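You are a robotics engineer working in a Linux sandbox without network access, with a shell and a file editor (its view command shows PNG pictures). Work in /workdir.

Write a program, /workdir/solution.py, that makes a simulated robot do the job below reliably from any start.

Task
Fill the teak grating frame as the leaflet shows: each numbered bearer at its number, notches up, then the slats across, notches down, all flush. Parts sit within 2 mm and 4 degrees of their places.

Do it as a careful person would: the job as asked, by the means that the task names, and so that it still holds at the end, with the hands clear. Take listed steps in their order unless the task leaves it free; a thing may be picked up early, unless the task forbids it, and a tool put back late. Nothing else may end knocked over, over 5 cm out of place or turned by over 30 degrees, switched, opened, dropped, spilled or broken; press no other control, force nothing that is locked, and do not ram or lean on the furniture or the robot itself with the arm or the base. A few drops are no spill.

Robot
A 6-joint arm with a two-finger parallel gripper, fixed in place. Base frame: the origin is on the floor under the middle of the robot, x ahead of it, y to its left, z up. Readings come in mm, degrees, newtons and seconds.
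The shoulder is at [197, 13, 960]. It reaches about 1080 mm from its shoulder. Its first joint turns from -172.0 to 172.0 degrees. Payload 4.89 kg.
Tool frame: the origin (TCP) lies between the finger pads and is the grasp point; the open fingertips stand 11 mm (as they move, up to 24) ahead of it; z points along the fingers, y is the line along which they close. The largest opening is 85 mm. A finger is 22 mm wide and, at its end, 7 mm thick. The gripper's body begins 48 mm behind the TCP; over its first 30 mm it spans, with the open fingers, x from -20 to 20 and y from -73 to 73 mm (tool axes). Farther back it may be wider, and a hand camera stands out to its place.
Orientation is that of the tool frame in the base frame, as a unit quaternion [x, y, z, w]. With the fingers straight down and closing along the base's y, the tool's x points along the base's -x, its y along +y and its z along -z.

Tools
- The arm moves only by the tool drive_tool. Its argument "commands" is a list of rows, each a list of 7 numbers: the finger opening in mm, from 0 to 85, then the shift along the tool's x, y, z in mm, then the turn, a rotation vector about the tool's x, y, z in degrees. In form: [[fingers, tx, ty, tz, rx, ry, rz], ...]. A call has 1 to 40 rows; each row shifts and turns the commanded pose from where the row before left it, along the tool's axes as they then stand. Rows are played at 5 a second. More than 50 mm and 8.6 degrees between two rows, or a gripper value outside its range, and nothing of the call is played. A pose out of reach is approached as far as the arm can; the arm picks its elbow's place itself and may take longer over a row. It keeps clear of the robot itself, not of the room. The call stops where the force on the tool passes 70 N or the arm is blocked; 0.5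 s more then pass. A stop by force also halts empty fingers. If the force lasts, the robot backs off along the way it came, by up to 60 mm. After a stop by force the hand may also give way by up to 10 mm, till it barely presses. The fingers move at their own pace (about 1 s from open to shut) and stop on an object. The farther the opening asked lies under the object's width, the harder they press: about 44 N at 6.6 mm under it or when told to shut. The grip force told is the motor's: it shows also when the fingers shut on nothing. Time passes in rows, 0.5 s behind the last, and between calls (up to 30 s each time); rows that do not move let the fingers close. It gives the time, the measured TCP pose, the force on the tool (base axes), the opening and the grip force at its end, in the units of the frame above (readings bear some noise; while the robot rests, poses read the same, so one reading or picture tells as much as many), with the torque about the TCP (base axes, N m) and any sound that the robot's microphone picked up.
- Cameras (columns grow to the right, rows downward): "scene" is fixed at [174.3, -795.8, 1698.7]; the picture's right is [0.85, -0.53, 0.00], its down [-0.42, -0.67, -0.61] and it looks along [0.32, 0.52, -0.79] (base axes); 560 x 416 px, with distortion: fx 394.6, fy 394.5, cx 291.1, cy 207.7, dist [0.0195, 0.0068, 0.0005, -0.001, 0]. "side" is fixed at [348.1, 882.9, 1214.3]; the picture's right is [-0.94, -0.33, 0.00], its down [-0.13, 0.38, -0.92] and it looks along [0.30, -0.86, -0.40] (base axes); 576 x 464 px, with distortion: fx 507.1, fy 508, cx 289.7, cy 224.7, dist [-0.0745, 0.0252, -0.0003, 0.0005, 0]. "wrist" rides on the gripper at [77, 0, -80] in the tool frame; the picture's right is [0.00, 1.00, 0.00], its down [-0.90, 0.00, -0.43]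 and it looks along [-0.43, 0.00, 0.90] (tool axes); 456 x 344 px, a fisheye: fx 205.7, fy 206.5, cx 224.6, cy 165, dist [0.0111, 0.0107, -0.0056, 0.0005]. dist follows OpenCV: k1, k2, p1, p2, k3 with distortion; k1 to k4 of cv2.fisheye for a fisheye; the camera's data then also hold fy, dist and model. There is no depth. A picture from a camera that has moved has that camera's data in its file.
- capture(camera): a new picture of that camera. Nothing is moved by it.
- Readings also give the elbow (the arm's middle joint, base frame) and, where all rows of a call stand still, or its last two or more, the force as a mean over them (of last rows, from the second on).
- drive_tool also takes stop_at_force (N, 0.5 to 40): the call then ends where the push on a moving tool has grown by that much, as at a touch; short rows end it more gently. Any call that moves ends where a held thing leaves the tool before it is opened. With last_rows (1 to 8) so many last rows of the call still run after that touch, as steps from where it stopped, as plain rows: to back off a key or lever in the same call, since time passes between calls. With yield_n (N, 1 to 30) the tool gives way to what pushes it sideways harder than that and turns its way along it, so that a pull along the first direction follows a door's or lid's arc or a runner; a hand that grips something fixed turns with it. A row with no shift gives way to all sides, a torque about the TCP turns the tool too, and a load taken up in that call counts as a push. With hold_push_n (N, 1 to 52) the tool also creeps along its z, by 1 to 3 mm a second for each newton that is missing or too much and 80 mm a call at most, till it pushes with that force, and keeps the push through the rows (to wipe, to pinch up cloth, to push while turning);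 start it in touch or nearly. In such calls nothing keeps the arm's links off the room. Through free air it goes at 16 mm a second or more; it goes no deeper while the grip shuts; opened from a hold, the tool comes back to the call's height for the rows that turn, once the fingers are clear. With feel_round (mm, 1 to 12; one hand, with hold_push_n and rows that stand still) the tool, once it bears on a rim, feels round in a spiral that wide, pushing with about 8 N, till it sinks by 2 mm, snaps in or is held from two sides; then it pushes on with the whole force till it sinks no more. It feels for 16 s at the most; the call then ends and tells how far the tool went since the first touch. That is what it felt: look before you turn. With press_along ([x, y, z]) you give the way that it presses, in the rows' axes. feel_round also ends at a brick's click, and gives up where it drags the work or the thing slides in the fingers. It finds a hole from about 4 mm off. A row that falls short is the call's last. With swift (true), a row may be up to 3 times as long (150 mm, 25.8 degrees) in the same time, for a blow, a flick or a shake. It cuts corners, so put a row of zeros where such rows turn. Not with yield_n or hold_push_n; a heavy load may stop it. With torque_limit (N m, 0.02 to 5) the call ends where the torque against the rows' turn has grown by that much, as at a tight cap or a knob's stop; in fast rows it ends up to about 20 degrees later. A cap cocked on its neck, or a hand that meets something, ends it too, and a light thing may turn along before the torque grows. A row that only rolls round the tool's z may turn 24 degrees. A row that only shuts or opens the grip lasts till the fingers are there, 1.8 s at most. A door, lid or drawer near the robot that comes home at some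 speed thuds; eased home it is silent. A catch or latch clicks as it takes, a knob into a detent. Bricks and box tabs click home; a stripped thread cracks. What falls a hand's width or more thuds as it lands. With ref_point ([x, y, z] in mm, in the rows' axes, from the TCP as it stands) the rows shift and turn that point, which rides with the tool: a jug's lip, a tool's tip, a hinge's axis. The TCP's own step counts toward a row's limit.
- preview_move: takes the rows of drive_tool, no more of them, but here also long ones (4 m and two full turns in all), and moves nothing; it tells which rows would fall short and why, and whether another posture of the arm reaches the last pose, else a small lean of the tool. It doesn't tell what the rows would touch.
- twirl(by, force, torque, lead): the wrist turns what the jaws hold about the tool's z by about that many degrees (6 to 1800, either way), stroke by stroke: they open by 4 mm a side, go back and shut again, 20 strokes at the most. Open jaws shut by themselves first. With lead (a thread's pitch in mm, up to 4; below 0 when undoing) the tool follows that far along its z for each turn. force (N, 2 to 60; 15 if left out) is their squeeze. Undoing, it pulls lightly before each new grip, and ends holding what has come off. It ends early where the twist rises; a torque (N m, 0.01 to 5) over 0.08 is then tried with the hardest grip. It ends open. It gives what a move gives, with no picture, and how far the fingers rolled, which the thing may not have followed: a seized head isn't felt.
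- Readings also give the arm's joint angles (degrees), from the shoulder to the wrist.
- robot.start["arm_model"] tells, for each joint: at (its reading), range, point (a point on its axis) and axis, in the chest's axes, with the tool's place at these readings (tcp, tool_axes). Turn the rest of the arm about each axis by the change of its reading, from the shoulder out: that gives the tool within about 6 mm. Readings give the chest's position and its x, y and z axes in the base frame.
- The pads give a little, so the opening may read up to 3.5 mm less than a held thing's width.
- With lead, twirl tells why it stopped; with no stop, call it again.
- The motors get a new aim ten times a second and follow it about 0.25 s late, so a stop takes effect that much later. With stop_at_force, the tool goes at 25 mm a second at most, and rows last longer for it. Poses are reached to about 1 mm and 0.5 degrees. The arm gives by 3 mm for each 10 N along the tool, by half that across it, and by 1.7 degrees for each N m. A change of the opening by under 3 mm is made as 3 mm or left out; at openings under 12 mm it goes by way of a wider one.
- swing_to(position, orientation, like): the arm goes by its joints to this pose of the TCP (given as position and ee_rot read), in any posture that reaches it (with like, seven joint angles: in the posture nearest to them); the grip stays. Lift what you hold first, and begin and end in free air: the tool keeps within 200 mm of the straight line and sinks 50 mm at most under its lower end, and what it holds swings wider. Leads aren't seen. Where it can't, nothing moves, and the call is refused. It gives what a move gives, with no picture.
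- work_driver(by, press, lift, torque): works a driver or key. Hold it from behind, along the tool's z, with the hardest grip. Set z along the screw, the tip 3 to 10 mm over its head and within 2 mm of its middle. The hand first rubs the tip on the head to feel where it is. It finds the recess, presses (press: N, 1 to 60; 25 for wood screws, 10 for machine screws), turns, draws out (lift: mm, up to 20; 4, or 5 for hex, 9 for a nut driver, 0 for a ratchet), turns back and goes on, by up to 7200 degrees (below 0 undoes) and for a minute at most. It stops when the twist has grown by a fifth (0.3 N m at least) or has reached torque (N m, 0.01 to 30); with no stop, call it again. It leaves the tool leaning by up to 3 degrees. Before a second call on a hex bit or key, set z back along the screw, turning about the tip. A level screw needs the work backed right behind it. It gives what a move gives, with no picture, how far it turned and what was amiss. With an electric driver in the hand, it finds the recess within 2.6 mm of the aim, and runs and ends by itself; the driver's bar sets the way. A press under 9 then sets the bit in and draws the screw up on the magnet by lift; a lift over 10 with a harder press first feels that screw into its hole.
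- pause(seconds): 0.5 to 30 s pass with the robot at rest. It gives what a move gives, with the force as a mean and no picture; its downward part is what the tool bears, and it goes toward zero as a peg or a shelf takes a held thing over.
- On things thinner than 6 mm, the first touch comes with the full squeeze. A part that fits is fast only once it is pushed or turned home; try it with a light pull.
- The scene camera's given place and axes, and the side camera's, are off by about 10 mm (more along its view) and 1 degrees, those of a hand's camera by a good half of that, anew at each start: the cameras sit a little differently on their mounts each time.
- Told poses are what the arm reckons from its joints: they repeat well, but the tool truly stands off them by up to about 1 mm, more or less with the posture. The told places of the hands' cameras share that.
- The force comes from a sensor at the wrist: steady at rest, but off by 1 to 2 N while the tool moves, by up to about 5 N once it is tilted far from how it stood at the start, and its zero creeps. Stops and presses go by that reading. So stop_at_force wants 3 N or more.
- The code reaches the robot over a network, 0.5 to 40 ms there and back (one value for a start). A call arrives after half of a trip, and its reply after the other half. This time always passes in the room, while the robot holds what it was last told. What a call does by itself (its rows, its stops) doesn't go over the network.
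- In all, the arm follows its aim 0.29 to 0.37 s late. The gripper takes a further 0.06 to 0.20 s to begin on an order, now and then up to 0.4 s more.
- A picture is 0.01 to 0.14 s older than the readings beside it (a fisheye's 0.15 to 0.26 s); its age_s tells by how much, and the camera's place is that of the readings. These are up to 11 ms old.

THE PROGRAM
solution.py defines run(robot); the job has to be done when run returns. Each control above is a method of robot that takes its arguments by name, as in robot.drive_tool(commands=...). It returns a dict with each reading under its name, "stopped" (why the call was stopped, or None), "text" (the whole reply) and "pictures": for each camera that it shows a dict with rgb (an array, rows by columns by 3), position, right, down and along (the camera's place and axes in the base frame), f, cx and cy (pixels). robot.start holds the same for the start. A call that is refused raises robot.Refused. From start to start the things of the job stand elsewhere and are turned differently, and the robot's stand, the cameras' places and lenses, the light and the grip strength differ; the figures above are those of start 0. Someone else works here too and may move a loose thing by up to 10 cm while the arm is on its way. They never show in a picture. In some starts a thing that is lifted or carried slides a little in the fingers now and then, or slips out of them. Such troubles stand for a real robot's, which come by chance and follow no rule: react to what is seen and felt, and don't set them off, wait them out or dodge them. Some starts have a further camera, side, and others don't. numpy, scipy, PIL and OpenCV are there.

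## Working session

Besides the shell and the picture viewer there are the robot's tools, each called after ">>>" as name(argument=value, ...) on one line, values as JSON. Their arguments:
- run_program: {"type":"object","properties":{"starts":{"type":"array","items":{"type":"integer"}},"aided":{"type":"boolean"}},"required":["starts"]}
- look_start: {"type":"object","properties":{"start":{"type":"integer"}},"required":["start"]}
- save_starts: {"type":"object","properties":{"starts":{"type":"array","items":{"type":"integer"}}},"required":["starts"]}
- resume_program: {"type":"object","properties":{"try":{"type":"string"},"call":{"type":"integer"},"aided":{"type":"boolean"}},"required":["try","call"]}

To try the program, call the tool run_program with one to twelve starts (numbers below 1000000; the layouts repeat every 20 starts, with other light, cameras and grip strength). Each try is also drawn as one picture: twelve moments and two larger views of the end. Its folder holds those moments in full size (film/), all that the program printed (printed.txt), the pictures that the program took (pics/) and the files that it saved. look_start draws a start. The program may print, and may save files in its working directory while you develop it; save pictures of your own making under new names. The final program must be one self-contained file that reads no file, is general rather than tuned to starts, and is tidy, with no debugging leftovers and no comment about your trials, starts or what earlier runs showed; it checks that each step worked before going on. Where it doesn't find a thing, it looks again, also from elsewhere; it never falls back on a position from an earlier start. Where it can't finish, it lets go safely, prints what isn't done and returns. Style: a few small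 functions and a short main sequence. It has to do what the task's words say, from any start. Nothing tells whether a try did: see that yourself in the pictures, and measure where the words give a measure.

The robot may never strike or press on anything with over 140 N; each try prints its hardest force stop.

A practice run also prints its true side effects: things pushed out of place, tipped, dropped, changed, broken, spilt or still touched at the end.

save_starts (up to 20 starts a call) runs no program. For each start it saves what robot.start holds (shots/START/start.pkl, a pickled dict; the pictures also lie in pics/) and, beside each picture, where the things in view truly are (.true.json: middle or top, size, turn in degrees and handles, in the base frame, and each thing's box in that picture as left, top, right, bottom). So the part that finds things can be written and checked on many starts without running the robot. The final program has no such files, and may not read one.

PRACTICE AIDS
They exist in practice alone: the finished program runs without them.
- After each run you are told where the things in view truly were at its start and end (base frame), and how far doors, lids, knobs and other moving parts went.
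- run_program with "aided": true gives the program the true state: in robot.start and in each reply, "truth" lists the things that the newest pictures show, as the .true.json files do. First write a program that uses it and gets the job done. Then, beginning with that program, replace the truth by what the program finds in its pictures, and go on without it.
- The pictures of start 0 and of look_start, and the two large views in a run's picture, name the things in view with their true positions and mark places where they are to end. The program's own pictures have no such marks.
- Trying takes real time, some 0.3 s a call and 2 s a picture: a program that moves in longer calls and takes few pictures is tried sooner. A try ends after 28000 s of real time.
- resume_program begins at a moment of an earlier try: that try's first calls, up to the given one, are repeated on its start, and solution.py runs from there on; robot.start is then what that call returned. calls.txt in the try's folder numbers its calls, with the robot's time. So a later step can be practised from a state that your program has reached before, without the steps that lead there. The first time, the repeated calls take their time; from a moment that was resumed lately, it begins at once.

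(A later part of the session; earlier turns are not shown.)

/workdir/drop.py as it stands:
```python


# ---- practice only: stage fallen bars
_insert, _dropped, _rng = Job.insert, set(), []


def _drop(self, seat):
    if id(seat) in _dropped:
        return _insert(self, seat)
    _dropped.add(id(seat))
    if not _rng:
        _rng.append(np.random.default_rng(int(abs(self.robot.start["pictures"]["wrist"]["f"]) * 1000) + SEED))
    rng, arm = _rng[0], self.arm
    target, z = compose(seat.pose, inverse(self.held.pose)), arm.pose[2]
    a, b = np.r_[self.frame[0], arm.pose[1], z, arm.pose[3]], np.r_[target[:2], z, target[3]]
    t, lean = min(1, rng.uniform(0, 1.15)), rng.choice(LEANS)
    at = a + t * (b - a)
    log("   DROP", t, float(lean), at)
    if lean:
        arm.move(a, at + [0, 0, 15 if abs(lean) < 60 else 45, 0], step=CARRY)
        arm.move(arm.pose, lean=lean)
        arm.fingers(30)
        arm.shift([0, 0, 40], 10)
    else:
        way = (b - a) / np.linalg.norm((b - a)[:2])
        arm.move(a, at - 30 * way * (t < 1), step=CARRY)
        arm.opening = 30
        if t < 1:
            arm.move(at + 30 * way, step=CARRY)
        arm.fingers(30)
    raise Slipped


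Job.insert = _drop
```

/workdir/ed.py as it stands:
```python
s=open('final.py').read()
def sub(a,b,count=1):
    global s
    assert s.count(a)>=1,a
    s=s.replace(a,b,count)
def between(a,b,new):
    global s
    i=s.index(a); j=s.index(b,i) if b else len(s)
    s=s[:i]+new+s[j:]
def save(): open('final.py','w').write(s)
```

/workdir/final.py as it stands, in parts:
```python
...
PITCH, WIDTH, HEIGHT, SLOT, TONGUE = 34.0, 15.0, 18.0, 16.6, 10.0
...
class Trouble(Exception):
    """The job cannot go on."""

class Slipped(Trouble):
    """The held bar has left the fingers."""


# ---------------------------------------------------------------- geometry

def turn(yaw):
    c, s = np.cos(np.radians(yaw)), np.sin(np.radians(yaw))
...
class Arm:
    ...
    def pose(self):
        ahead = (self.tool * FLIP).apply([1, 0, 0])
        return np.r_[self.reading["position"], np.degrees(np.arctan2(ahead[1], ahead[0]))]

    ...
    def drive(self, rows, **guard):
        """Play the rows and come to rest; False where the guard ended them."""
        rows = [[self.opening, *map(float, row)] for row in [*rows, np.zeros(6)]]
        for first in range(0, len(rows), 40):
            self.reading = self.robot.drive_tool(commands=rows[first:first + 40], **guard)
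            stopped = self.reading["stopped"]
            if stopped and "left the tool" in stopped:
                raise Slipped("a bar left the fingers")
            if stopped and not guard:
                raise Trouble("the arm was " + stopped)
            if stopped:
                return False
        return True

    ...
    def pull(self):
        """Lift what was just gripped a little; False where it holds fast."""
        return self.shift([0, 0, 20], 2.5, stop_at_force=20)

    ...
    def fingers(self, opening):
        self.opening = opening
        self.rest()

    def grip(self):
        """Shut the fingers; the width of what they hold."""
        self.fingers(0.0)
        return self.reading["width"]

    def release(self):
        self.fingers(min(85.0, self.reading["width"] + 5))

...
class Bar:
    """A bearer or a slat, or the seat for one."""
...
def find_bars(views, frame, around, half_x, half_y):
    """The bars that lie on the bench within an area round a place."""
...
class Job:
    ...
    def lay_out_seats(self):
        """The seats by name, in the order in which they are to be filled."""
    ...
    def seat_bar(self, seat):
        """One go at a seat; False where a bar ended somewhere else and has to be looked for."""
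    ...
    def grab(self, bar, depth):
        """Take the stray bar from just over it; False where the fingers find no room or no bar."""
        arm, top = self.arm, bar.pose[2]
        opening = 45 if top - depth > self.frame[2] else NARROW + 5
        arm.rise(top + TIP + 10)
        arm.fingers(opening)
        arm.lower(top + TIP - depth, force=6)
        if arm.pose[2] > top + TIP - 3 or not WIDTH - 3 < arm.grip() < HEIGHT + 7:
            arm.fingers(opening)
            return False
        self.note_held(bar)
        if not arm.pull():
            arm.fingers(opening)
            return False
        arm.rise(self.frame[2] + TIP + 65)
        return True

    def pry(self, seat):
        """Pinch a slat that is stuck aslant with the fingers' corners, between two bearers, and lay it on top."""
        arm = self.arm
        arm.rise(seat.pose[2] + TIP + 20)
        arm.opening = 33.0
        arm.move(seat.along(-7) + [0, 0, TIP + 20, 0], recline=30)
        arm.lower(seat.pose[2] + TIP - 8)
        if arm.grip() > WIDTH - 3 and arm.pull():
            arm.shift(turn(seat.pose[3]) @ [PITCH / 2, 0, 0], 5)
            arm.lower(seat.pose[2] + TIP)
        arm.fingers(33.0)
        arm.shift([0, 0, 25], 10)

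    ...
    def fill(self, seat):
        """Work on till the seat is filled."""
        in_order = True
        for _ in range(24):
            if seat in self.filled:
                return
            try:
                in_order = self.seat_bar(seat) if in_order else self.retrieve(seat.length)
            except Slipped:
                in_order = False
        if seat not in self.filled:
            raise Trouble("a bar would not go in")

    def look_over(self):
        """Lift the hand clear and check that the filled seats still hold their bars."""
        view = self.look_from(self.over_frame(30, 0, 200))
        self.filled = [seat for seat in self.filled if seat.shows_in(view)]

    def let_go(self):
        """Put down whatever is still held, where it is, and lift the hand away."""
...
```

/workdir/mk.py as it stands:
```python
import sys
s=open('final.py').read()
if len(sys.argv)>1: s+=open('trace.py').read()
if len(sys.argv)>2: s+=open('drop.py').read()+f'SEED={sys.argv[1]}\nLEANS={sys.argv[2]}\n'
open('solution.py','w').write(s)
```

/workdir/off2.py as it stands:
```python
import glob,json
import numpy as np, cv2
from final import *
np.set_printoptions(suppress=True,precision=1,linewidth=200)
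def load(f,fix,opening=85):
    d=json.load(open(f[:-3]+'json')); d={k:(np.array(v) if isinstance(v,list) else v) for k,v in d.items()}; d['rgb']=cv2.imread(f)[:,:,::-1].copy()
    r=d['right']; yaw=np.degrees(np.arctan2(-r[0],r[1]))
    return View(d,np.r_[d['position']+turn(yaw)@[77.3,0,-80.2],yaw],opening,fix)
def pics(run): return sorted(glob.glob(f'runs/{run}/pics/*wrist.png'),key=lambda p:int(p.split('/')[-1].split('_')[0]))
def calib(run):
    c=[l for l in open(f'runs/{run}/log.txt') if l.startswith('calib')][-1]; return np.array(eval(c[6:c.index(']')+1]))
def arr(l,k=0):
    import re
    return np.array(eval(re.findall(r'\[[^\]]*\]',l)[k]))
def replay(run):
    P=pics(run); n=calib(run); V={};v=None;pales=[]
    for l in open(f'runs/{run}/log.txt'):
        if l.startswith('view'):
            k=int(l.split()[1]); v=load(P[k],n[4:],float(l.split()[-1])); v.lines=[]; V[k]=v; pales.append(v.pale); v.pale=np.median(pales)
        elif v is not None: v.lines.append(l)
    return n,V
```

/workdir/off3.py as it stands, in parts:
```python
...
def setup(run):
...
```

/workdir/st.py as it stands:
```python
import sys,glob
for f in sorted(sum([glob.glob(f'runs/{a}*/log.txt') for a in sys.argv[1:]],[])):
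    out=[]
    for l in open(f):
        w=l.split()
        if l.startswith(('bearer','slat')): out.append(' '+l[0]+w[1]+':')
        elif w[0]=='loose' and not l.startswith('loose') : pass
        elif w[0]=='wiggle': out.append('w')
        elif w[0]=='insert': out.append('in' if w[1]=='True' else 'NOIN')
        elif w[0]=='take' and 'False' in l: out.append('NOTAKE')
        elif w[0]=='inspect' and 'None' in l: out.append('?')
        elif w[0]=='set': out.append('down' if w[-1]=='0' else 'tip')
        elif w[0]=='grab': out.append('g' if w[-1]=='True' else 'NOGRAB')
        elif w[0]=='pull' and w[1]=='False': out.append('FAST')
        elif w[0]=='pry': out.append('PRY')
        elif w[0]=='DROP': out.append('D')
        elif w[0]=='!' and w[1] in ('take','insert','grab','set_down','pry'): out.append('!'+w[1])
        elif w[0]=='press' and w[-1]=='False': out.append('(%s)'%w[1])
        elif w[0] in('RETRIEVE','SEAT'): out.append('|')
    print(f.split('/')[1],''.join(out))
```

View /tmp/d.png

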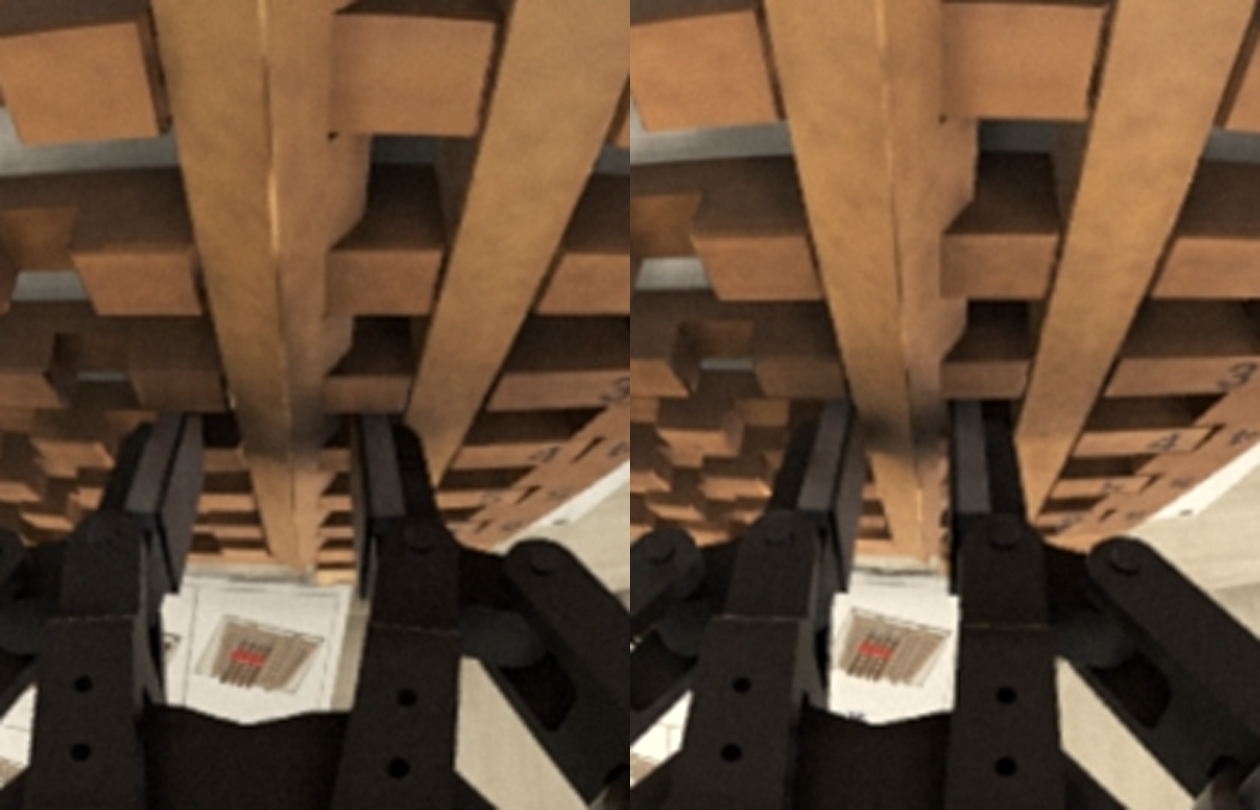

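```bash
cd /workdir && cp final.py final_v033.py && python3 - <<'E'
from ed import *
sub('''class Slipped(Trouble):
    """The held bar has left the fingers."""
''','''class Slipped(Trouble):
    """The held bar has left the fingers."""


class Blocked(Trouble):
    """The arm was stopped where nothing should have been in its way."""
''')
sub('raise Trouble("the arm was " + stopped)','raise Blocked("the arm was " + stopped)')
sub('''    def release(self):
''','''    def pinch(self):
        """Grip step by step, so that the fingers do not snap against a bar that may be wedged."""
        for opening in range(int(self.opening) - 4, int(WIDTH) - 3, -4):
            self.fingers(opening)
        return self.grip()

    def release(self):
''')
sub("not WIDTH - 3 < arm.grip() < HEIGHT + 7","not WIDTH - 3 < arm.pinch() < HEIGHT + 7")
sub("if arm.grip() > WIDTH - 3 and arm.pull():","if arm.pinch() > WIDTH - 3 and arm.pull():")
sub('''        in_order = True
        for _ in range(24):
''','''        in_order, knocks = True, 0
        for _ in range(24):
''')
sub('''            except Slipped:
                in_order = False
''','''            except Slipped:
                in_order = False
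            except Blocked:
                in_order, knocks = False, knocks + 1
                if knocks > 2:
                    raise
                self.let_go()
''')
save()
E
cat > mkres.py <<'E'
import sys
from off3 import *
frame,V=setup('033_start2707')
bars=[b for b in find_bars(V[10:16],frame,frame,480,800) if not b.is_bearer and b.pose[1]<-250]
s=open('final.py').read()+open('trace.py').read()+f'''

def run(robot):
    job = Job(robot); job.frame = np.array({frame.tolist()}); job.fix[:] = {V[0].fix.tolist()}
    job.pales = [{float(V[-1].pale)}] * 20
    job.arm.opening = 0.0
    job.loose = [Bar(np.array(p), l) for p, l in {[(b.pose.tolist(),float(b.length)) for b in bars]}]
    seats = list(job.lay_out_seats().values())
    job.filled, job.empty = seats[:7], seats[7:]
    first = [True]; seat_bar = Job.seat_bar
    def once(self, seat):
        if first: first.pop(); raise Slipped("resumed")
        return seat_bar(self, seat)
    Job.seat_bar = once
    {sys.argv[1] if len(sys.argv)>1 else 'pass'}
    job.fill(seats[7]); job.look_over(); print(len(job.filled))
'''
open('solution.py','w').write(s); print(len(bars),frame)
E
python3 mkres.py
```

```text
5 [753.7  51.4 767.    0.1]
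```

>>> resume_program(try="033_start2707", call=254)

```text
start 2707: the program ran to its end; ended at 518 s after 64 calls; force stops 0; side effects: none; picture: runs/038_start2707/film.png
truly, at the start (base frame, mm): grating bearer middle [747.0, 378.0, 749.0], turned 1.0 degrees; grating bearer middle [726.0, 527.0, 749.0], turned 10.0 degrees; grating bearer middle [802.0, 292.0, 749.0], turned 4.0 degrees; grating bearer middle [794.0, 429.0, 749.0], turned 0.0 degrees; grating bearer middle [752.0, 333.0, 749.0], turned 0.0 degrees; grating bearer middle [752.0, 462.0, 749.0], turned 0.0 degrees; grating slat middle [813.0, -190.0, 749.0], turned 2.0 degrees; grating slat middle [758.0, -230.0, 749.0], turned 0.0 degrees; grating slat middle [745.0, -262.0, 749.0], turned 1.0 degrees; grating slat middle [741.0, -315.0, 749.0], turned 1.0 degrees; grating slat middle [758.0, -350.0, 749.0], turned 0.0 degrees; grating slat middle [806.0, -412.0, 749.0], turned -3.0 degrees; grating slat middle [813.0, -497.0, 749.0], turned 174.0 degrees
truly, at the end (base frame, mm): grating bearer middle [667.0, 50.0, 758.0], turned 90.0 degrees; grating bearer middle [701.0, 50.0, 758.0], turned 90.0 degrees; grating bearer middle [735.0, 50.0, 758.0], turned 90.0 degrees; grating bearer middle [769.0, 50.0, 758.0], turned 90.0 degrees; grating bearer middle [803.0, 50.0, 758.0], turned 90.0 degrees; grating bearer middle [837.0, 50.0, 758.0], turned 90.0 degrees; grating slat middle [752.0, 152.0, 758.0], turned 0.0 degrees; grating slat middle [752.0, 118.0, 758.0], turned 0.0 degrees; grating slat middle [745.0, -262.0, 749.0], turned 1.0 degrees; grating slat middle [741.0, -315.0, 749.0], turned 1.0 degrees; grating slat middle [758.0, -350.0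, 749.0], turned 0.0 degrees; grating slat middle [806.0, -412.0, 749.0], turned -3.0 degrees; grating slat middle [813.0, -497.0, 749.0], turned 174.0 degrees; leaflet middle [1108.0, -74.0, 873.0], turned -108.0 degrees
8
```

```bash
cd /workdir && python3 mk.py && grep -v "^view" $(ls -d runs/* | tail -1)/log.txt | cut -c1-150
```

```text
slat 8 398.7
   track [741.0, 124.1, 767.0, 0.0, 241.8]
   touch [741.0, 124.1, 807.0, 0.0] 774.4
   press 7.4 False
   grip 0.0 [742.1, 123.5, 798.2, 0.12] [-0.8, -1.2, 14.5]
   grab [741.0, 124.1, 774.4, 0.0, 241.8] 14 False
RETRIEVE False 438.3
   track [740.6, 125.0, 767.0, 0.0, 241.8]
   touch [740.6, 125.0, 807.0, 0.0] 774.4
   press 7.4 False
   grip 17.6 [746.8, 118.8, 790.5, -0.03] [-0.5, 1.4, 9.8]
   pull True
   pry [753.6, 119.4, 767.0, 0.1, 241.8]
RETRIEVE False 487.6
   track [760.3, 120.9, 767.0, 1.0, 241.8]
   touch [760.3, 120.9, 807.0, 1.0] 767.1
   press 0.1 True
RETRIEVE True 514.2
```

```bash
cd /workdir && python3 mkres.py 'left = [0, 1, 0, 0, 0, 0, 0, 0, 0, 0]; pinch = Arm.pinch
    def staged(self):
        if left.pop(0):
            self.grip(); log("STAGED"); raise Blocked("staged")
        return pinch(self)
    Arm.pinch = staged'
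```

```text
5 [753.7  51.4 767.    0.1]
```

>>> resume_program(try="033_start2707", call=254)

```text
start 2707: the program ran to its end; ended at 505 s after 57 calls; force stops 0; side effects: none; picture: runs/039_start2707/film.png
truly, at the start (base frame, mm): grating bearer middle [747.0, 378.0, 749.0], turned 1.0 degrees; grating bearer middle [726.0, 527.0, 749.0], turned 10.0 degrees; grating bearer middle [802.0, 292.0, 749.0], turned 4.0 degrees; grating bearer middle [794.0, 429.0, 749.0], turned 0.0 degrees; grating bearer middle [752.0, 333.0, 749.0], turned 0.0 degrees; grating bearer middle [752.0, 462.0, 749.0], turned 0.0 degrees; grating slat middle [813.0, -190.0, 749.0], turned 2.0 degrees; grating slat middle [758.0, -230.0, 749.0], turned 0.0 degrees; grating slat middle [745.0, -262.0, 749.0], turned 1.0 degrees; grating slat middle [741.0, -315.0, 749.0], turned 1.0 degrees; grating slat middle [758.0, -350.0, 749.0], turned 0.0 degrees; grating slat middle [806.0, -412.0, 749.0], turned -3.0 degrees; grating slat middle [813.0, -497.0, 749.0], turned 174.0 degrees
truly, at the end (base frame, mm): grating bearer middle [667.0, 50.0, 758.0], turned 90.0 degrees; grating bearer middle [701.0, 50.0, 758.0], turned 90.0 degrees; grating bearer middle [735.0, 50.0, 758.0], turned 90.0 degrees; grating bearer middle [769.0, 50.0, 758.0], turned 90.0 degrees; grating bearer middle [803.0, 50.0, 758.0], turned 90.0 degrees; grating bearer middle [837.0, 50.0, 758.0], turned 90.0 degrees; grating slat middle [752.0, 152.0, 758.0], turned 0.0 degrees; grating slat middle [752.0, 118.0, 758.0], turned 0.0 degrees; grating slat middle [745.0, -262.0, 749.0], turned 1.0 degrees; grating slat middle [741.0, -315.0, 749.0], turned 1.0 degrees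; grating slat middle [758.0, -350.0, 749.0], turned 0.0 degrees; grating slat middle [806.0, -412.0, 749.0], turned -3.0 degrees; grating slat middle [813.0, -497.0, 749.0], turned 174.0 degrees; leaflet middle [1108.0, -74.0, 873.0], turned -108.0 degrees
8
```

```bash
cd /workdir && python3 mk.py && grep -v "^view" $(ls -d runs/* | tail -1)/log.txt | cut -c1-150; cat drop.py
```

```text
slat 8 398.3
   track [741.0, 122.6, 767.0, 0.0, 241.8]
   touch [741.0, 122.6, 807.0, 0.0] 774.1
   press 7.1 False
   grip 0.0 [742.1, 122.3, 797.5, 0.11] [0.4, 1.1, 13.4]
   grab [741.0, 122.6, 774.1, 0.0, 241.8] 14 False
RETRIEVE False 437.5
   track [740.6, 122.3, 767.0, 0.0, 241.8]
   touch [740.6, 122.3, 807.0, 0.0] 774.2
   press 7.2 False
   grip 17.6 [747.1, 119.4, 790.3, -0.45] [-0.5, -2.0, 9.0]
STAGED
   ! pry Blocked('staged')
   ! retrieve Blocked('staged')
   track [767.3, 120.6, 767.0, 0.0, 241.8]
   touch [767.3, 120.6, 807.0, 0.0] 767.3
   press 0.3 True
RETRIEVE True 500.8


# ---- practice only: stage fallen bars
_insert, _dropped, _rng = Job.insert, set(), []


def _drop(self, seat):
    if id(seat) in _dropped:
        return _insert(self, seat)
    _dropped.add(id(seat))
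    if not _rng:
        _rng.append(np.random.default_rng(int(abs(self.robot.start["pictures"]["wrist"]["f"]) * 1000) + SEED))
    rng, arm = _rng[0], self.arm
    target, z = compose(seat.pose, inverse(self.held.pose)), arm.pose[2]
    a, b = np.r_[self.frame[0], arm.pose[1], z, arm.pose[3]], np.r_[target[:2], z, target[3]]
    t, lean = min(1, rng.uniform(0, 1.15)), rng.choice(LEANS)
    at = a + t * (b - a)
    log("   DROP", t, float(lean), at)
    if lean:
        arm.move(a, at + [0, 0, 15 if abs(lean) < 60 else 45, 0], step=CARRY)
        arm.move(arm.pose, lean=lean)
        arm.fingers(30)
        arm.shift([0, 0, 40], 10)
    else:
        way = (b - a) / np.linalg.norm((b - a)[:2])
        arm.move(a, at - 30 * way * (t < 1), step=CARRY)
        arm.opening = 30
        if t < 1:
            arm.move(at + 30 * way, step=CARRY)
        arm.fingers(30)
    raise Slipped


Job.insert = _drop
```

```bash
cd /workdir && python3 mk.py 77 '[0,0,0,55,-55]' && python3 -c "import solution"
```

```text
(no output)
```

>>> run_program(starts=[7,13,15])

```text
start 7: the program ran to its end; ended at 2215 s after 1242 calls; force stops 0; side effects: none; picture: runs/040_start7/film.png
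truly, at the start (base frame, mm): grating bearer middle [747.0, 378.0, 749.0], turned 1.0 degrees; grating bearer middle [726.0, 527.0, 749.0], turned 10.0 degrees; grating bearer middle [802.0, 292.0, 749.0], turned 4.0 degrees; grating bearer middle [794.0, 429.0, 749.0], turned 0.0 degrees; grating bearer middle [752.0, 333.0, 749.0], turned 0.0 degrees; grating bearer middle [752.0, 462.0, 749.0], turned 0.0 degrees; grating slat middle [813.0, -190.0, 749.0], turned 2.0 degrees; grating slat middle [758.0, -230.0, 749.0], turned 0.0 degrees; grating slat middle [745.0, -262.0, 749.0], turned 1.0 degrees; grating slat middle [741.0, -315.0, 749.0], turned 1.0 degrees; grating slat middle [758.0, -350.0, 749.0], turned 0.0 degrees; grating slat middle [806.0, -412.0, 749.0], turned -3.0 degrees; grating slat middle [813.0, -497.0, 749.0], turned 174.0 degrees
truly, at the end (base frame, mm): grating bearer middle [667.0, 50.0, 758.0], turned 90.0 degrees; grating bearer middle [701.0, 50.0, 758.0], turned 90.0 degrees; grating bearer middle [735.0, 50.0, 758.0], turned 90.0 degrees; grating bearer middle [769.0, 50.0, 758.0], turned 90.0 degrees; grating bearer middle [803.0, 50.0, 758.0], turned 90.0 degrees; grating bearer middle [837.0, 50.0, 758.0], turned 90.0 degrees; grating slat middle [752.0, 152.0, 758.0], turned 0.0 degrees; grating slat middle [752.0, 118.0, 758.0], turned 0.0 degrees; grating slat middle [752.0, 84.0, 758.0], turned 0.0 degrees; grating slat middle [752.0, 50.0, 758.0], turned 0.0 degrees; grating slat middle [752.0, 16.0, 758.0], turned 0.0 degrees; grating slat middle [752.0, -19.0, 758.0], turned 0.0 degrees; grating slat middle [752.0, -52.0, 758.0], turned 180.0 degrees; leaflet middle [1108.0, -74.0, 873.0], turned -108.0 degrees

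start 13: the program ran to its end; ended at 2283 s after 1248 calls; force stops 0; side effects: none; picture: runs/040_start13/film.png
truly, at the start (base frame, mm): grating bearer middle [652.0, 276.0, 749.0], turned 0.0 degrees; grating bearer middle [691.0, 428.0, 749.0], turned 7.0 degrees; grating bearer middle [712.0, 203.0, 749.0], turned 0.0 degrees; grating bearer middle [655.0, 317.0, 749.0], turned -2.0 degrees; grating bearer middle [604.0, 241.0, 749.0], turned -1.0 degrees; grating bearer middle [671.0, 359.0, 749.0], turned -2.0 degrees; grating slat middle [660.0, -300.0, 749.0], turned 0.0 degrees; grating slat middle [658.0, -330.0, 749.0], turned 0.0 degrees; grating slat middle [669.0, -375.0, 749.0], turned -1.0 degrees; grating slat middle [652.0, -414.0, 749.0], turned 0.0 degrees; grating slat middle [658.0, -450.0, 749.0], turned 0.0 degrees; grating slat middle [704.0, -514.0, 749.0], turned 1.0 degrees; grating slat middle [736.0, -589.0, 749.0], turned -178.0 degrees
truly, at the end (base frame, mm): grating bearer middle [567.0, -50.0, 758.0], turned 90.0 degrees; grating bearer middle [601.0, -50.0, 758.0], turned 90.0 degrees; grating bearer middle [635.0, -50.0, 758.0], turned 90.0 degrees; grating bearer middle [669.0, -50.0, 758.0], turned 90.0 degrees; grating bearer middle [703.0, -50.0, 758.0], turned 90.0 degrees; grating bearer middle [737.0, -50.0, 758.0], turned 90.0 degrees; grating slat middle [652.0, 52.0, 758.0], turned 0.0 degrees; grating slat middle [652.0, 18.0, 758.0], turned 0.0 degrees; grating slat middle [652.0, -16.0, 758.0], turned 0.0 degrees; grating slat middle [652.0, -50.0, 758.0], turned 0.0 degrees; grating slat middle [652.0, -84.0, 758.0], turned 0.0 degrees; grating slat middle [652.0, -118.0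, 758.0], turned 0.0 degrees; grating slat middle [652.0, -152.0, 758.0], turned -180.0 degrees; leaflet middle [1002.0, -39.0, 873.0], turned -82.0 degrees

start 15: the program ran to its end; ended at 2122 s after 1182 calls; force stops 0; side effects: none; picture: runs/040_start15/film.png
truly, at the start (base frame, mm): grating bearer middle [614.0, 321.0, 749.0], turned 2.0 degrees; grating bearer middle [640.0, 485.0, 749.0], turned -175.0 degrees; grating bearer middle [591.0, 236.0, 749.0], turned 1.0 degrees; grating bearer middle [634.0, 366.0, 749.0], turned 0.0 degrees; grating bearer middle [602.0, 283.0, 749.0], turned 0.0 degrees; grating bearer middle [615.0, 411.0, 749.0], turned -3.0 degrees; grating slat middle [610.0, -232.0, 749.0], turned 8.0 degrees; grating slat middle [654.0, -281.0, 749.0], turned 1.0 degrees; grating slat middle [616.0, -321.0, 749.0], turned 3.0 degrees; grating slat middle [592.0, -360.0, 749.0], turned 0.0 degrees; grating slat middle [609.0, -393.0, 749.0], turned 2.0 degrees; grating slat middle [613.0, -469.0, 749.0], turned 1.0 degrees; grating slat middle [641.0, -569.0, 749.0], turned -146.0 degrees
truly, at the end (base frame, mm): grating bearer middle [517.0, 0.0, 758.0], turned 90.0 degrees; grating bearer middle [551.0, 0.0, 758.0], turned -90.0 degrees; grating bearer middle [585.0, 0.0, 758.0], turned 90.0 degrees; grating bearer middle [619.0, 0.0, 758.0], turned 90.0 degrees; grating bearer middle [653.0, 0.0, 758.0], turned 90.0 degrees; grating bearer middle [687.0, 0.0, 758.0], turned 90.0 degrees; grating slat middle [602.0, 102.0, 758.0], turned 0.0 degrees; grating slat middle [602.0, 68.0, 758.0], turned 0.0 degrees; grating slat middle [602.0, 34.0, 758.0], turned 0.0 degrees; grating slat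 middle [602.0, 0.0, 758.0], turned 0.0 degrees; grating slat middle [602.0, -34.0, 758.0], turned 0.0 degrees; grating slat middle [602.0, -68.0, 758.0], turned 0.0 degrees; grating slat middle [602.0, -102.0, 758.0], turned 180.0 degrees; leaflet middle [952.0, 59.0, 873.0], turned -74.0 degrees
```

```bash
cd /workdir && python3 mk.py && cmp solution.py final.py && python3 st.py 040
```

```text
040_start13  b1:Dgdown||in| b2:NOTAKE||D|wwin| b3:Dgdown||in| b4:Dgdown||win| b5:Dgdown|gtip||in| b6:Dgtip||win| s7:Dgtip||win| s8:D(14.7)!grab(8.8)PRY|(14.8)gdown||in| s9:D(14.2)gdown|gtip||win| s10:Dgdown||win| s11:D|in| s12:D(6.7)NOGRAB|(6.9)!pry(6.8)NOGRAB|(7.1)PRY|(13.6)gdown||in| s13:D|in|
040_start15  b1:Dgdown||win| b2:D|wwin| b3:Dgdown||wwin| b4:Dgdown||wwin| b5:Dgdown||wwin| b6:D|wwin| s7:D|down||wwwwin| s8:D(14.7)gdown||wwin| s9:Dgdown||in| s10:D(16.0)gdown|gtip||win| s11:Dgtip|gtip||in| s12:D(6.6)!grab(6.3)!pry(6.8)NOGRAB|(7.3)PRY|(13.7)gdown||in| s13:D|in|
040_start7  b1:Dgdown|gtip||in| b2:D|win| b3:Dgdown||in| b4:Dgdown||in| b5:Dgdown||in| b6:D|in| s7:D|down||win| s8:D(15.6)gdown|gtip|gtip||in| s9:D(15.7)gdown||in| s10:D(16.2)!grab(9.1)PRY|(18.5)gdown||in| s11:Dgtip|gtip||in| s12:D(16.1)gdown|gtip|gtip||in| s13:D|in|
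```

>>> run_program(starts=[3010,3111,3212,3313,3414,3515,3616,3717,3818,3919])

```text
start 3010: the program ran to its end; ended at 571 s after 369 calls; force stops 0; side effects: none; picture: runs/041_start3010/film.png
truly, at the start (base frame, mm): grating bearer middle [659.0, 333.0, 749.0], turned -1.0 degrees; grating bearer middle [769.0, 487.0, 749.0], turned -9.0 degrees; grating bearer middle [688.0, 239.0, 749.0], turned 4.0 degrees; grating bearer middle [648.0, 369.0, 749.0], turned -1.0 degrees; grating bearer middle [692.0, 288.0, 749.0], turned -1.0 degrees; grating bearer middle [592.0, 423.0, 749.0], turned -1.0 degrees; grating slat middle [697.0, -237.0, 749.0], turned -3.0 degrees; grating slat middle [723.0, -285.0, 749.0], turned 1.0 degrees; grating slat middle [657.0, -320.0, 749.0], turned 0.0 degrees; grating slat middle [677.0, -363.0, 749.0], turned 2.0 degrees; grating slat middle [658.0, -400.0, 749.0], turned 0.0 degrees; grating slat middle [647.0, -477.0, 749.0], turned 6.0 degrees; grating slat middle [647.0, -575.0, 749.0], turned 160.0 degrees
truly, at the end (base frame, mm): grating bearer middle [567.0, 0.0, 758.0], turned 90.0 degrees; grating bearer middle [601.0, 0.0, 758.0], turned 90.0 degrees; grating bearer middle [635.0, 0.0, 758.0], turned 90.0 degrees; grating bearer middle [669.0, 0.0, 758.0], turned 90.0 degrees; grating bearer middle [703.0, 0.0, 758.0], turned 90.0 degrees; grating bearer middle [737.0, 0.0, 758.0], turned 90.0 degrees; grating slat middle [652.0, 102.0, 758.0], turned 0.0 degrees; grating slat middle [652.0, 68.0, 758.0], turned 0.0 degrees; grating slat middle [652.0, 34.0, 758.0], turned 0.0 degrees; grating slat middle [652.0, 0.0, 758.0], turned 0.0 degrees; grating slat middle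 [652.0, -34.0, 758.0], turned 0.0 degrees; grating slat middle [652.0, -68.0, 758.0], turned 0.0 degrees; grating slat middle [652.0, -102.0, 758.0], turned 180.0 degrees; leaflet middle [1053.0, -62.0, 873.0], turned -88.0 degrees

start 3111: the program ran to its end; ended at 629 s after 411 calls; force stops 0; side effects: none; picture: runs/041_start3111/film.png
truly, at the start (base frame, mm): grating bearer middle [729.0, 321.0, 749.0], turned -179.0 degrees; grating bearer middle [621.0, 502.0, 749.0], turned 15.0 degrees; grating bearer middle [668.0, 225.0, 749.0], turned 0.0 degrees; grating bearer middle [666.0, 367.0, 749.0], turned 0.0 degrees; grating bearer middle [686.0, 271.0, 749.0], turned 1.0 degrees; grating bearer middle [619.0, 411.0, 749.0], turned 6.0 degrees; grating slat middle [806.0, -230.0, 749.0], turned 175.0 degrees; grating slat middle [669.0, -278.0, 749.0], turned 1.0 degrees; grating slat middle [623.0, -320.0, 749.0], turned -1.0 degrees; grating slat middle [604.0, -354.0, 749.0], turned 180.0 degrees; grating slat middle [670.0, -400.0, 749.0], turned 4.0 degrees; grating slat middle [647.0, -455.0, 749.0], turned -4.0 degrees; grating slat middle [630.0, -504.0, 749.0], turned 176.0 degrees
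truly, at the end (base frame, mm): grating bearer middle [567.0, 0.0, 758.0], turned -90.0 degrees; grating bearer middle [601.0, 0.0, 758.0], turned 90.0 degrees; grating bearer middle [635.0, -1.0, 758.0], turned 90.0 degrees; grating bearer middle [669.0, 0.0, 758.0], turned 90.0 degrees; grating bearer middle [703.0, 0.0, 758.0], turned 90.0 degrees; grating bearer middle [737.0, 0.0, 758.0], turned 90.0 degrees; grating slat middle [652.0, 102.0, 758.0], turned 180.0 degrees; grating slat middle [652.0, 68.0, 758.0], turned 0.0 degrees; grating slat middle [652.0, 33.0, 758.0], turned 0.0 degrees; grating slat middle [652.0, 0.0, 758.0], turned -180.0 degrees; grating slat middle [652.0, -34.0, 758.0], turned 0.0 degrees; grating slat middle [652.0, -68.0, 758.0], turned 0.0 degrees; grating slat middle [652.0, -102.0, 758.0], turned 180.0 degrees; leaflet middle [1047.0, 2.0, 873.0], turned -92.0 degrees

start 3212: the program ran to its end; ended at 554 s after 364 calls; force stops 0; side effects: none; picture: runs/041_start3212/film.png
truly, at the start (base frame, mm): grating bearer middle [601.0, 271.0, 749.0], turned -1.0 degrees; grating bearer middle [684.0, 478.0, 749.0], turned -165.0 degrees; grating bearer middle [598.0, 185.0, 749.0], turned 7.0 degrees; grating bearer middle [593.0, 316.0, 749.0], turned -4.0 degrees; grating bearer middle [602.0, 233.0, 749.0], turned 0.0 degrees; grating bearer middle [593.0, 375.0, 749.0], turned 0.0 degrees; grating slat middle [565.0, -282.0, 749.0], turned -7.0 degrees; grating slat middle [610.0, -338.0, 749.0], turned 0.0 degrees; grating slat middle [599.0, -373.0, 749.0], turned -1.0 degrees; grating slat middle [608.0, -408.0, 749.0], turned -1.0 degrees; grating slat middle [608.0, -450.0, 749.0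], turned 0.0 degrees; grating slat middle [661.0, -499.0, 749.0], turned 8.0 degrees; grating slat middle [595.0, -597.0, 749.0], turned -11.0 degrees
truly, at the end (base frame, mm): grating bearer middle [517.0, -50.0, 758.0], turned 90.0 degrees; grating bearer middle [551.0, -50.0, 758.0], turned -90.0 degrees; grating bearer middle [585.0, -50.0, 758.0], turned 90.0 degrees; grating bearer middle [619.0, -50.0, 758.0], turned 90.0 degrees; grating bearer middle [653.0, -50.0, 758.0], turned 90.0 degrees; grating bearer middle [687.0, -50.0, 758.0], turned 90.0 degrees; grating slat middle [602.0, 52.0, 758.0], turned 0.0 degrees; grating slat middle [602.0, 17.0, 758.0], turned 0.0 degrees; grating slat middle [602.0, -16.0, 758.0], turned 0.0 degrees; grating slat middle [602.0, -50.0, 758.0], turned 0.0 degrees; grating slat middle [602.0, -85.0, 758.0], turned 0.0 degrees; grating slat middle [602.0, -118.0, 758.0], turned 0.0 degrees; grating slat middle [602.0, -152.0, 758.0], turned 0.0 degrees; leaflet middle [934.0, -162.0, 873.0], turned -78.0 degrees

start 3313: the program ran to its end; ended at 628 s after 385 calls; force stops 0; side effects: none; picture: runs/041_start3313/film.png
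truly, at the start (base frame, mm): grating bearer middle [652.0, 276.0, 749.0], turned 0.0 degrees; grating bearer middle [691.0, 428.0, 749.0], turned 7.0 degrees; grating bearer middle [712.0, 203.0, 749.0], turned 0.0 degrees; grating bearer middle [655.0, 317.0, 749.0], turned -2.0 degrees; grating bearer middle [604.0, 241.0, 749.0], turned -1.0 degrees; grating bearer middle [671.0, 359.0, 749.0], turned -2.0 degrees; grating slat middle [660.0, -300.0, 749.0], turned 0.0 degrees; grating slat middle [658.0, -330.0, 749.0], turned 0.0 degrees; grating slat middle [669.0, -375.0, 749.0], turned -1.0 degrees; grating slat middle [652.0, -414.0, 749.0], turned 0.0 degrees; grating slat middle [658.0, -450.0, 749.0], turned 0.0 degrees; grating slat middle [704.0, -514.0, 749.0], turned 1.0 degrees; grating slat middle [736.0, -589.0, 749.0], turned -178.0 degrees
truly, at the end (base frame, mm): grating bearer middle [567.0, -50.0, 758.0], turned 90.0 degrees; grating bearer middle [601.0, -50.0, 758.0], turned 90.0 degrees; grating bearer middle [635.0, -50.0, 758.0], turned 90.0 degrees; grating bearer middle [669.0, -50.0, 758.0], turned 90.0 degrees; grating bearer middle [703.0, -50.0, 758.0], turned 90.0 degrees; grating bearer middle [737.0, -50.0, 758.0], turned 90.0 degrees; grating slat middle [652.0, 52.0, 758.0], turned 0.0 degrees; grating slat middle [652.0, 18.0, 758.0], turned 0.0 degrees; grating slat middle [652.0, -16.0, 758.0], turned 0.0 degrees; grating slat middle [652.0, -50.0, 758.0], turned 0.0 degrees; grating slat middle [652.0, -84.0, 758.0], turned 0.0 degrees; grating slat middle [652.0, -118.0, 758.0], turned 0.0 degrees; grating slat middle [652.0, -152.0, 758.0], turned 180.0 degrees; leaflet middle [1002.0, -39.0, 873.0], turned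 -82.0 degrees

start 3414: the program ran to its end; ended at 636 s after 406 calls; force stops 0; side effects: none; picture: runs/041_start3414/film.png
truly, at the start (base frame, mm): grating bearer middle [758.0, 432.0, 749.0], turned -1.0 degrees; grating bearer middle [780.0, 594.0, 749.0], turned -10.0 degrees; grating bearer middle [739.0, 326.0, 749.0], turned -3.0 degrees; grating bearer middle [830.0, 470.0, 749.0], turned 1.0 degrees; grating bearer middle [709.0, 376.0, 749.0], turned -5.0 degrees; grating bearer middle [744.0, 528.0, 749.0], turned 4.0 degrees; grating slat middle [804.0, -132.0, 749.0], turned -9.0 degrees; grating slat middle [758.0, -180.0, 749.0], turned 0.0 degrees; grating slat middle [751.0, -226.0, 749.0], turned 0.0 degrees; grating slat middle [821.0, -269.0, 749.0], turned 180.0 degrees; grating slat middle [767.0, -328.0, 749.0], turned 2.0 degrees; grating slat middle [938.0, -404.0, 749.0], turned 179.0 degrees; grating slat middle [698.0, -497.0, 749.0], turned -180.0 degrees
truly, at the end (base frame, mm): grating bearer middle [667.0, 100.0, 758.0], turned 90.0 degrees; grating bearer middle [701.0, 100.0, 758.0], turned 90.0 degrees; grating bearer middle [735.0, 100.0, 758.0], turned 90.0 degrees; grating bearer middle [769.0, 100.0, 758.0], turned 90.0 degrees; grating bearer middle [803.0, 100.0, 758.0], turned 90.0 degrees; grating bearer middle [837.0, 100.0, 758.0], turned 90.0 degrees; grating slat middle [752.0, 201.0, 758.0], turned 0.0 degrees; grating slat middle [752.0, 167.0, 758.0], turned 0.0 degrees; grating slat middle [752.0, 133.0, 758.0], turned 0.0 degrees; grating slat middle [752.0, 100.0, 758.0], turned -180.0 degrees; grating slat middle [752.0, 65.0, 758.0], turned 0.0 degrees; grating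 slat middle [752.0, 31.0, 758.0], turned 180.0 degrees; grating slat middle [752.0, -3.0, 758.0], turned -180.0 degrees; leaflet middle [1083.0, 154.0, 873.0], turned -108.0 degrees

start 3515: the program ran to its end; ended at 600 s after 378 calls; force stops 0; side effects: none; picture: runs/041_start3515/film.png
truly, at the start (base frame, mm): grating bearer middle [614.0, 321.0, 749.0], turned 2.0 degrees; grating bearer middle [640.0, 485.0, 749.0], turned -175.0 degrees; grating bearer middle [591.0, 236.0, 749.0], turned 1.0 degrees; grating bearer middle [634.0, 366.0, 749.0], turned 0.0 degrees; grating bearer middle [602.0, 283.0, 749.0], turned 0.0 degrees; grating bearer middle [615.0, 411.0, 749.0], turned -3.0 degrees; grating slat middle [610.0, -232.0, 749.0], turned 8.0 degrees; grating slat middle [654.0, -281.0, 749.0], turned 1.0 degrees; grating slat middle [616.0, -321.0, 749.0], turned 3.0 degrees; grating slat middle [592.0, -360.0, 749.0], turned 0.0 degrees; grating slat middle [609.0, -393.0, 749.0], turned 2.0 degrees; grating slat middle [613.0, -469.0, 749.0], turned 1.0 degrees; grating slat middle [641.0, -569.0, 749.0], turned -146.0 degrees
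truly, at the end (base frame, mm): grating bearer middle [517.0, 0.0, 758.0], turned 90.0 degrees; grating bearer middle [551.0, 0.0, 758.0], turned -90.0 degrees; grating bearer middle [585.0, 0.0, 758.0], turned 90.0 degrees; grating bearer middle [619.0, 0.0, 758.0], turned 90.0 degrees; grating bearer middle [653.0, 0.0, 758.0], turned 90.0 degrees; grating bearer middle [687.0, 0.0, 758.0], turned 90.0 degrees; grating slat middle [602.0, 102.0, 758.0], turned 0.0 degrees; grating slat middle [602.0, 68.0, 758.0], turned 0.0 degrees; grating slat middle [602.0, 34.0, 758.0], turned 0.0 degrees; grating slat middle [602.0, 0.0, 758.0], turned 0.0 degrees; grating slat middle [603.0, -34.0, 758.0], turned 0.0 degrees; grating slat middle [602.0, -68.0, 758.0], turned 0.0 degrees; grating slat middle [602.0, -102.0, 758.0], turned 180.0 degrees; leaflet middle [952.0, 59.0, 873.0], turned -74.0 degrees

start 3616: the program ran to its end; ended at 571 s after 373 calls; force stops 0; side effects: none; picture: runs/041_start3616/film.png
truly, at the start (base frame, mm): grating bearer middle [725.0, 417.0, 749.0], turned 0.0 degrees; grating bearer middle [802.0, 573.0, 749.0], turned 173.0 degrees; grating bearer middle [687.0, 340.0, 749.0], turned -1.0 degrees; grating bearer middle [702.0, 461.0, 749.0], turned 5.0 degrees; grating bearer middle [702.0, 383.0, 749.0], turned 0.0 degrees; grating bearer middle [719.0, 509.0, 749.0], turned 0.0 degrees; grating slat middle [695.0, -117.0, 749.0], turned 2.0 degrees; grating slat middle [680.0, -172.0, 749.0], turned 7.0 degrees; grating slat middle [767.0, -219.0, 749.0], turned 0.0 degrees; grating slat middle [644.0, -257.0, 749.0], turned 1.0 degrees; grating slat middle [679.0, -296.0, 749.0], turned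 -1.0 degrees; grating slat middle [693.0, -342.0, 749.0], turned 2.0 degrees; grating slat middle [646.0, -455.0, 749.0], turned -174.0 degrees
truly, at the end (base frame, mm): grating bearer middle [617.0, 100.0, 758.0], turned 90.0 degrees; grating bearer middle [651.0, 100.0, 758.0], turned -90.0 degrees; grating bearer middle [685.0, 99.0, 758.0], turned 90.0 degrees; grating bearer middle [719.0, 100.0, 758.0], turned 90.0 degrees; grating bearer middle [753.0, 100.0, 758.0], turned 90.0 degrees; grating bearer middle [787.0, 100.0, 758.0], turned 90.0 degrees; grating slat middle [702.0, 201.0, 758.0], turned 0.0 degrees; grating slat middle [702.0, 167.0, 758.0], turned 0.0 degrees; grating slat middle [702.0, 133.0, 758.0], turned 0.0 degrees; grating slat middle [702.0, 99.0, 758.0], turned 0.0 degrees; grating slat middle [702.0, 66.0, 758.0], turned 0.0 degrees; grating slat middle [702.0, 32.0, 758.0], turned 0.0 degrees; grating slat middle [702.0, -3.0, 758.0], turned 180.0 degrees; leaflet middle [1064.0, -22.0, 873.0], turned -90.0 degrees

start 3717: the program ran to its end; ended at 676 s after 404 calls; force stops 0; side effects: none; picture: runs/041_start3717/film.png
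truly, at the start (base frame, mm): grating bearer middle [619.0, 279.0, 749.0], turned -1.0 degrees; grating bearer middle [641.0, 411.0, 749.0], turned -2.0 degrees; grating bearer middle [655.0, 186.0, 749.0], turned 1.0 degrees; grating bearer middle [647.0, 322.0, 749.0], turned -4.0 degrees; grating bearer middle [603.0, 234.0, 749.0], turned -1.0 degrees; grating bearer middle [645.0, 371.0, 749.0], turned -1.0 degrees; grating slat middle [687.0, -272.0, 749.0], turned -2.0 degrees; grating slat middle [616.0, -329.0, 749.0], turned -3.0 degrees; grating slat middle [647.0, -370.0, 749.0], turned 1.0 degrees; grating slat middle [655.0, -413.0, 749.0], turned 3.0 degrees; grating slat middle [658.0, -450.0, 749.0], turned 0.0 degrees; grating slat middle [655.0, -483.0, 749.0], turned -1.0 degrees; grating slat middle [621.0, -622.0, 749.0], turned 117.0 degrees
truly, at the end (base frame, mm): grating bearer middle [567.0, -50.0, 758.0], turned 90.0 degrees; grating bearer middle [601.0, -50.0, 758.0], turned 90.0 degrees; grating bearer middle [635.0, -50.0, 758.0], turned 90.0 degrees; grating bearer middle [669.0, -50.0, 758.0], turned 90.0 degrees; grating bearer middle [703.0, -50.0, 758.0], turned 90.0 degrees; grating bearer middle [737.0, -50.0, 758.0], turned 90.0 degrees; grating slat middle [652.0, 52.0, 758.0], turned 0.0 degrees; grating slat middle [652.0, 18.0, 758.0], turned 0.0 degrees; grating slat middle [652.0, -16.0, 758.0], turned 0.0 degrees; grating slat middle [652.0, -50.0, 758.0], turned 0.0 degrees; grating slat middle [652.0, -84.0, 758.0], turned 0.0 degrees; grating slat middle [652.0, -118.0, 758.0], turned 0.0 degrees; grating slat middle [651.0, -152.0, 758.0], turned -180.0 degrees; leaflet middle [971.0, 75.0, 873.0], turned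 -99.0 degrees

start 3818: the program ran to its end; ended at 804 s after 499 calls; force stops 0; side effects: none; picture: runs/041_start3818/film.png
truly, at the start (base frame, mm): grating bearer middle [720.0, 383.0, 749.0], turned 0.0 degrees; grating bearer middle [777.0, 550.0, 749.0], turned 10.0 degrees; grating bearer middle [668.0, 274.0, 749.0], turned 4.0 degrees; grating bearer middle [702.0, 419.0, 749.0], turned 0.0 degrees; grating bearer middle [696.0, 325.0, 749.0], turned 0.0 degrees; grating bearer middle [697.0, 481.0, 749.0], turned 1.0 degrees; grating slat middle [669.0, -185.0, 749.0], turned 2.0 degrees; grating slat middle [738.0, -234.0, 749.0], turned -179.0 degrees; grating slat middle [700.0, -270.0, 749.0], turned 0.0 degrees; grating slat middle [652.0, -310.0, 749.0], turned -2.0 degrees; grating slat middle [687.0, -349.0, 749.0], turned -3.0 degrees; grating slat middle [694.0, -398.0, 749.0], turned -1.0 degrees; grating slat middle [661.0, -449.0, 749.0], turned 2.0 degrees
truly, at the end (base frame, mm): grating bearer middle [617.0, 50.0, 758.0], turned 90.0 degrees; grating bearer middle [651.0, 50.0, 758.0], turned 90.0 degrees; grating bearer middle [685.0, 50.0, 758.0], turned 90.0 degrees; grating bearer middle [719.0, 50.0, 758.0], turned 90.0 degrees; grating bearer middle [753.0, 50.0, 758.0], turned 90.0 degrees; grating bearer middle [787.0, 50.0, 758.0], turned 90.0 degrees; grating slat middle [702.0, 118.0, 758.0], turned 0.0 degrees; grating slat middle [702.0, 152.0, 758.0], turned 180.0 degrees; grating slat middle [702.0, 84.0, 758.0], turned 0.0 degrees; grating slat middle [702.0, 50.0, 758.0], turned 0.0 degrees; grating slat middle [702.0, 16.0, 758.0], turned 0.0 degrees; grating slat middle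 [702.0, -18.0, 758.0], turned 0.0 degrees; grating slat middle [702.0, -52.0, 758.0], turned 0.0 degrees; leaflet middle [1033.0, 61.0, 873.0], turned -78.0 degrees

start 3919: the program ran to its end; ended at 567 s after 368 calls; force stops 0; side effects: none; picture: runs/041_start3919/film.png
truly, at the start (base frame, mm): grating bearer middle [685.0, 378.0, 749.0], turned -1.0 degrees; grating bearer middle [629.0, 555.0, 749.0], turned -4.0 degrees; grating bearer middle [698.0, 286.0, 749.0], turned 5.0 degrees; grating bearer middle [637.0, 414.0, 749.0], turned 1.0 degrees; grating bearer middle [629.0, 334.0, 749.0], turned 1.0 degrees; grating bearer middle [709.0, 503.0, 749.0], turned 3.0 degrees; grating slat middle [604.0, -188.0, 749.0], turned 1.0 degrees; grating slat middle [717.0, -224.0, 749.0], turned -1.0 degrees; grating slat middle [720.0, -267.0, 749.0], turned -178.0 degrees; grating slat middle [643.0, -305.0, 749.0], turned 0.0 degrees; grating slat middle [687.0, -351.0, 749.0], turned -1.0 degrees; grating slat middle [658.0, -398.0, 749.0], turned 1.0 degrees; grating slat middle [609.0, -543.0, 749.0], turned -20.0 degrees
truly, at the end (base frame, mm): grating bearer middle [567.0, 50.0, 758.0], turned 90.0 degrees; grating bearer middle [601.0, 50.0, 758.0], turned 90.0 degrees; grating bearer middle [635.0, 50.0, 758.0], turned 90.0 degrees; grating bearer middle [669.0, 50.0, 758.0], turned 90.0 degrees; grating bearer middle [703.0, 50.0, 758.0], turned 90.0 degrees; grating bearer middle [737.0, 50.0, 758.0], turned 90.0 degrees; grating slat middle [652.0, 152.0, 758.0], turned 0.0 degrees; grating slat middle [652.0, 118.0, 758.0], turned 0.0 degrees; grating slat middle [652.0, 84.0, 758.0], turned -180.0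 degrees; grating slat middle [652.0, 50.0, 758.0], turned 0.0 degrees; grating slat middle [652.0, 16.0, 758.0], turned 0.0 degrees; grating slat middle [652.0, -18.0, 758.0], turned 0.0 degrees; grating slat middle [652.0, -52.0, 758.0], turned 0.0 degrees; leaflet middle [1017.0, 44.0, 873.0], turned -77.0 degrees
```

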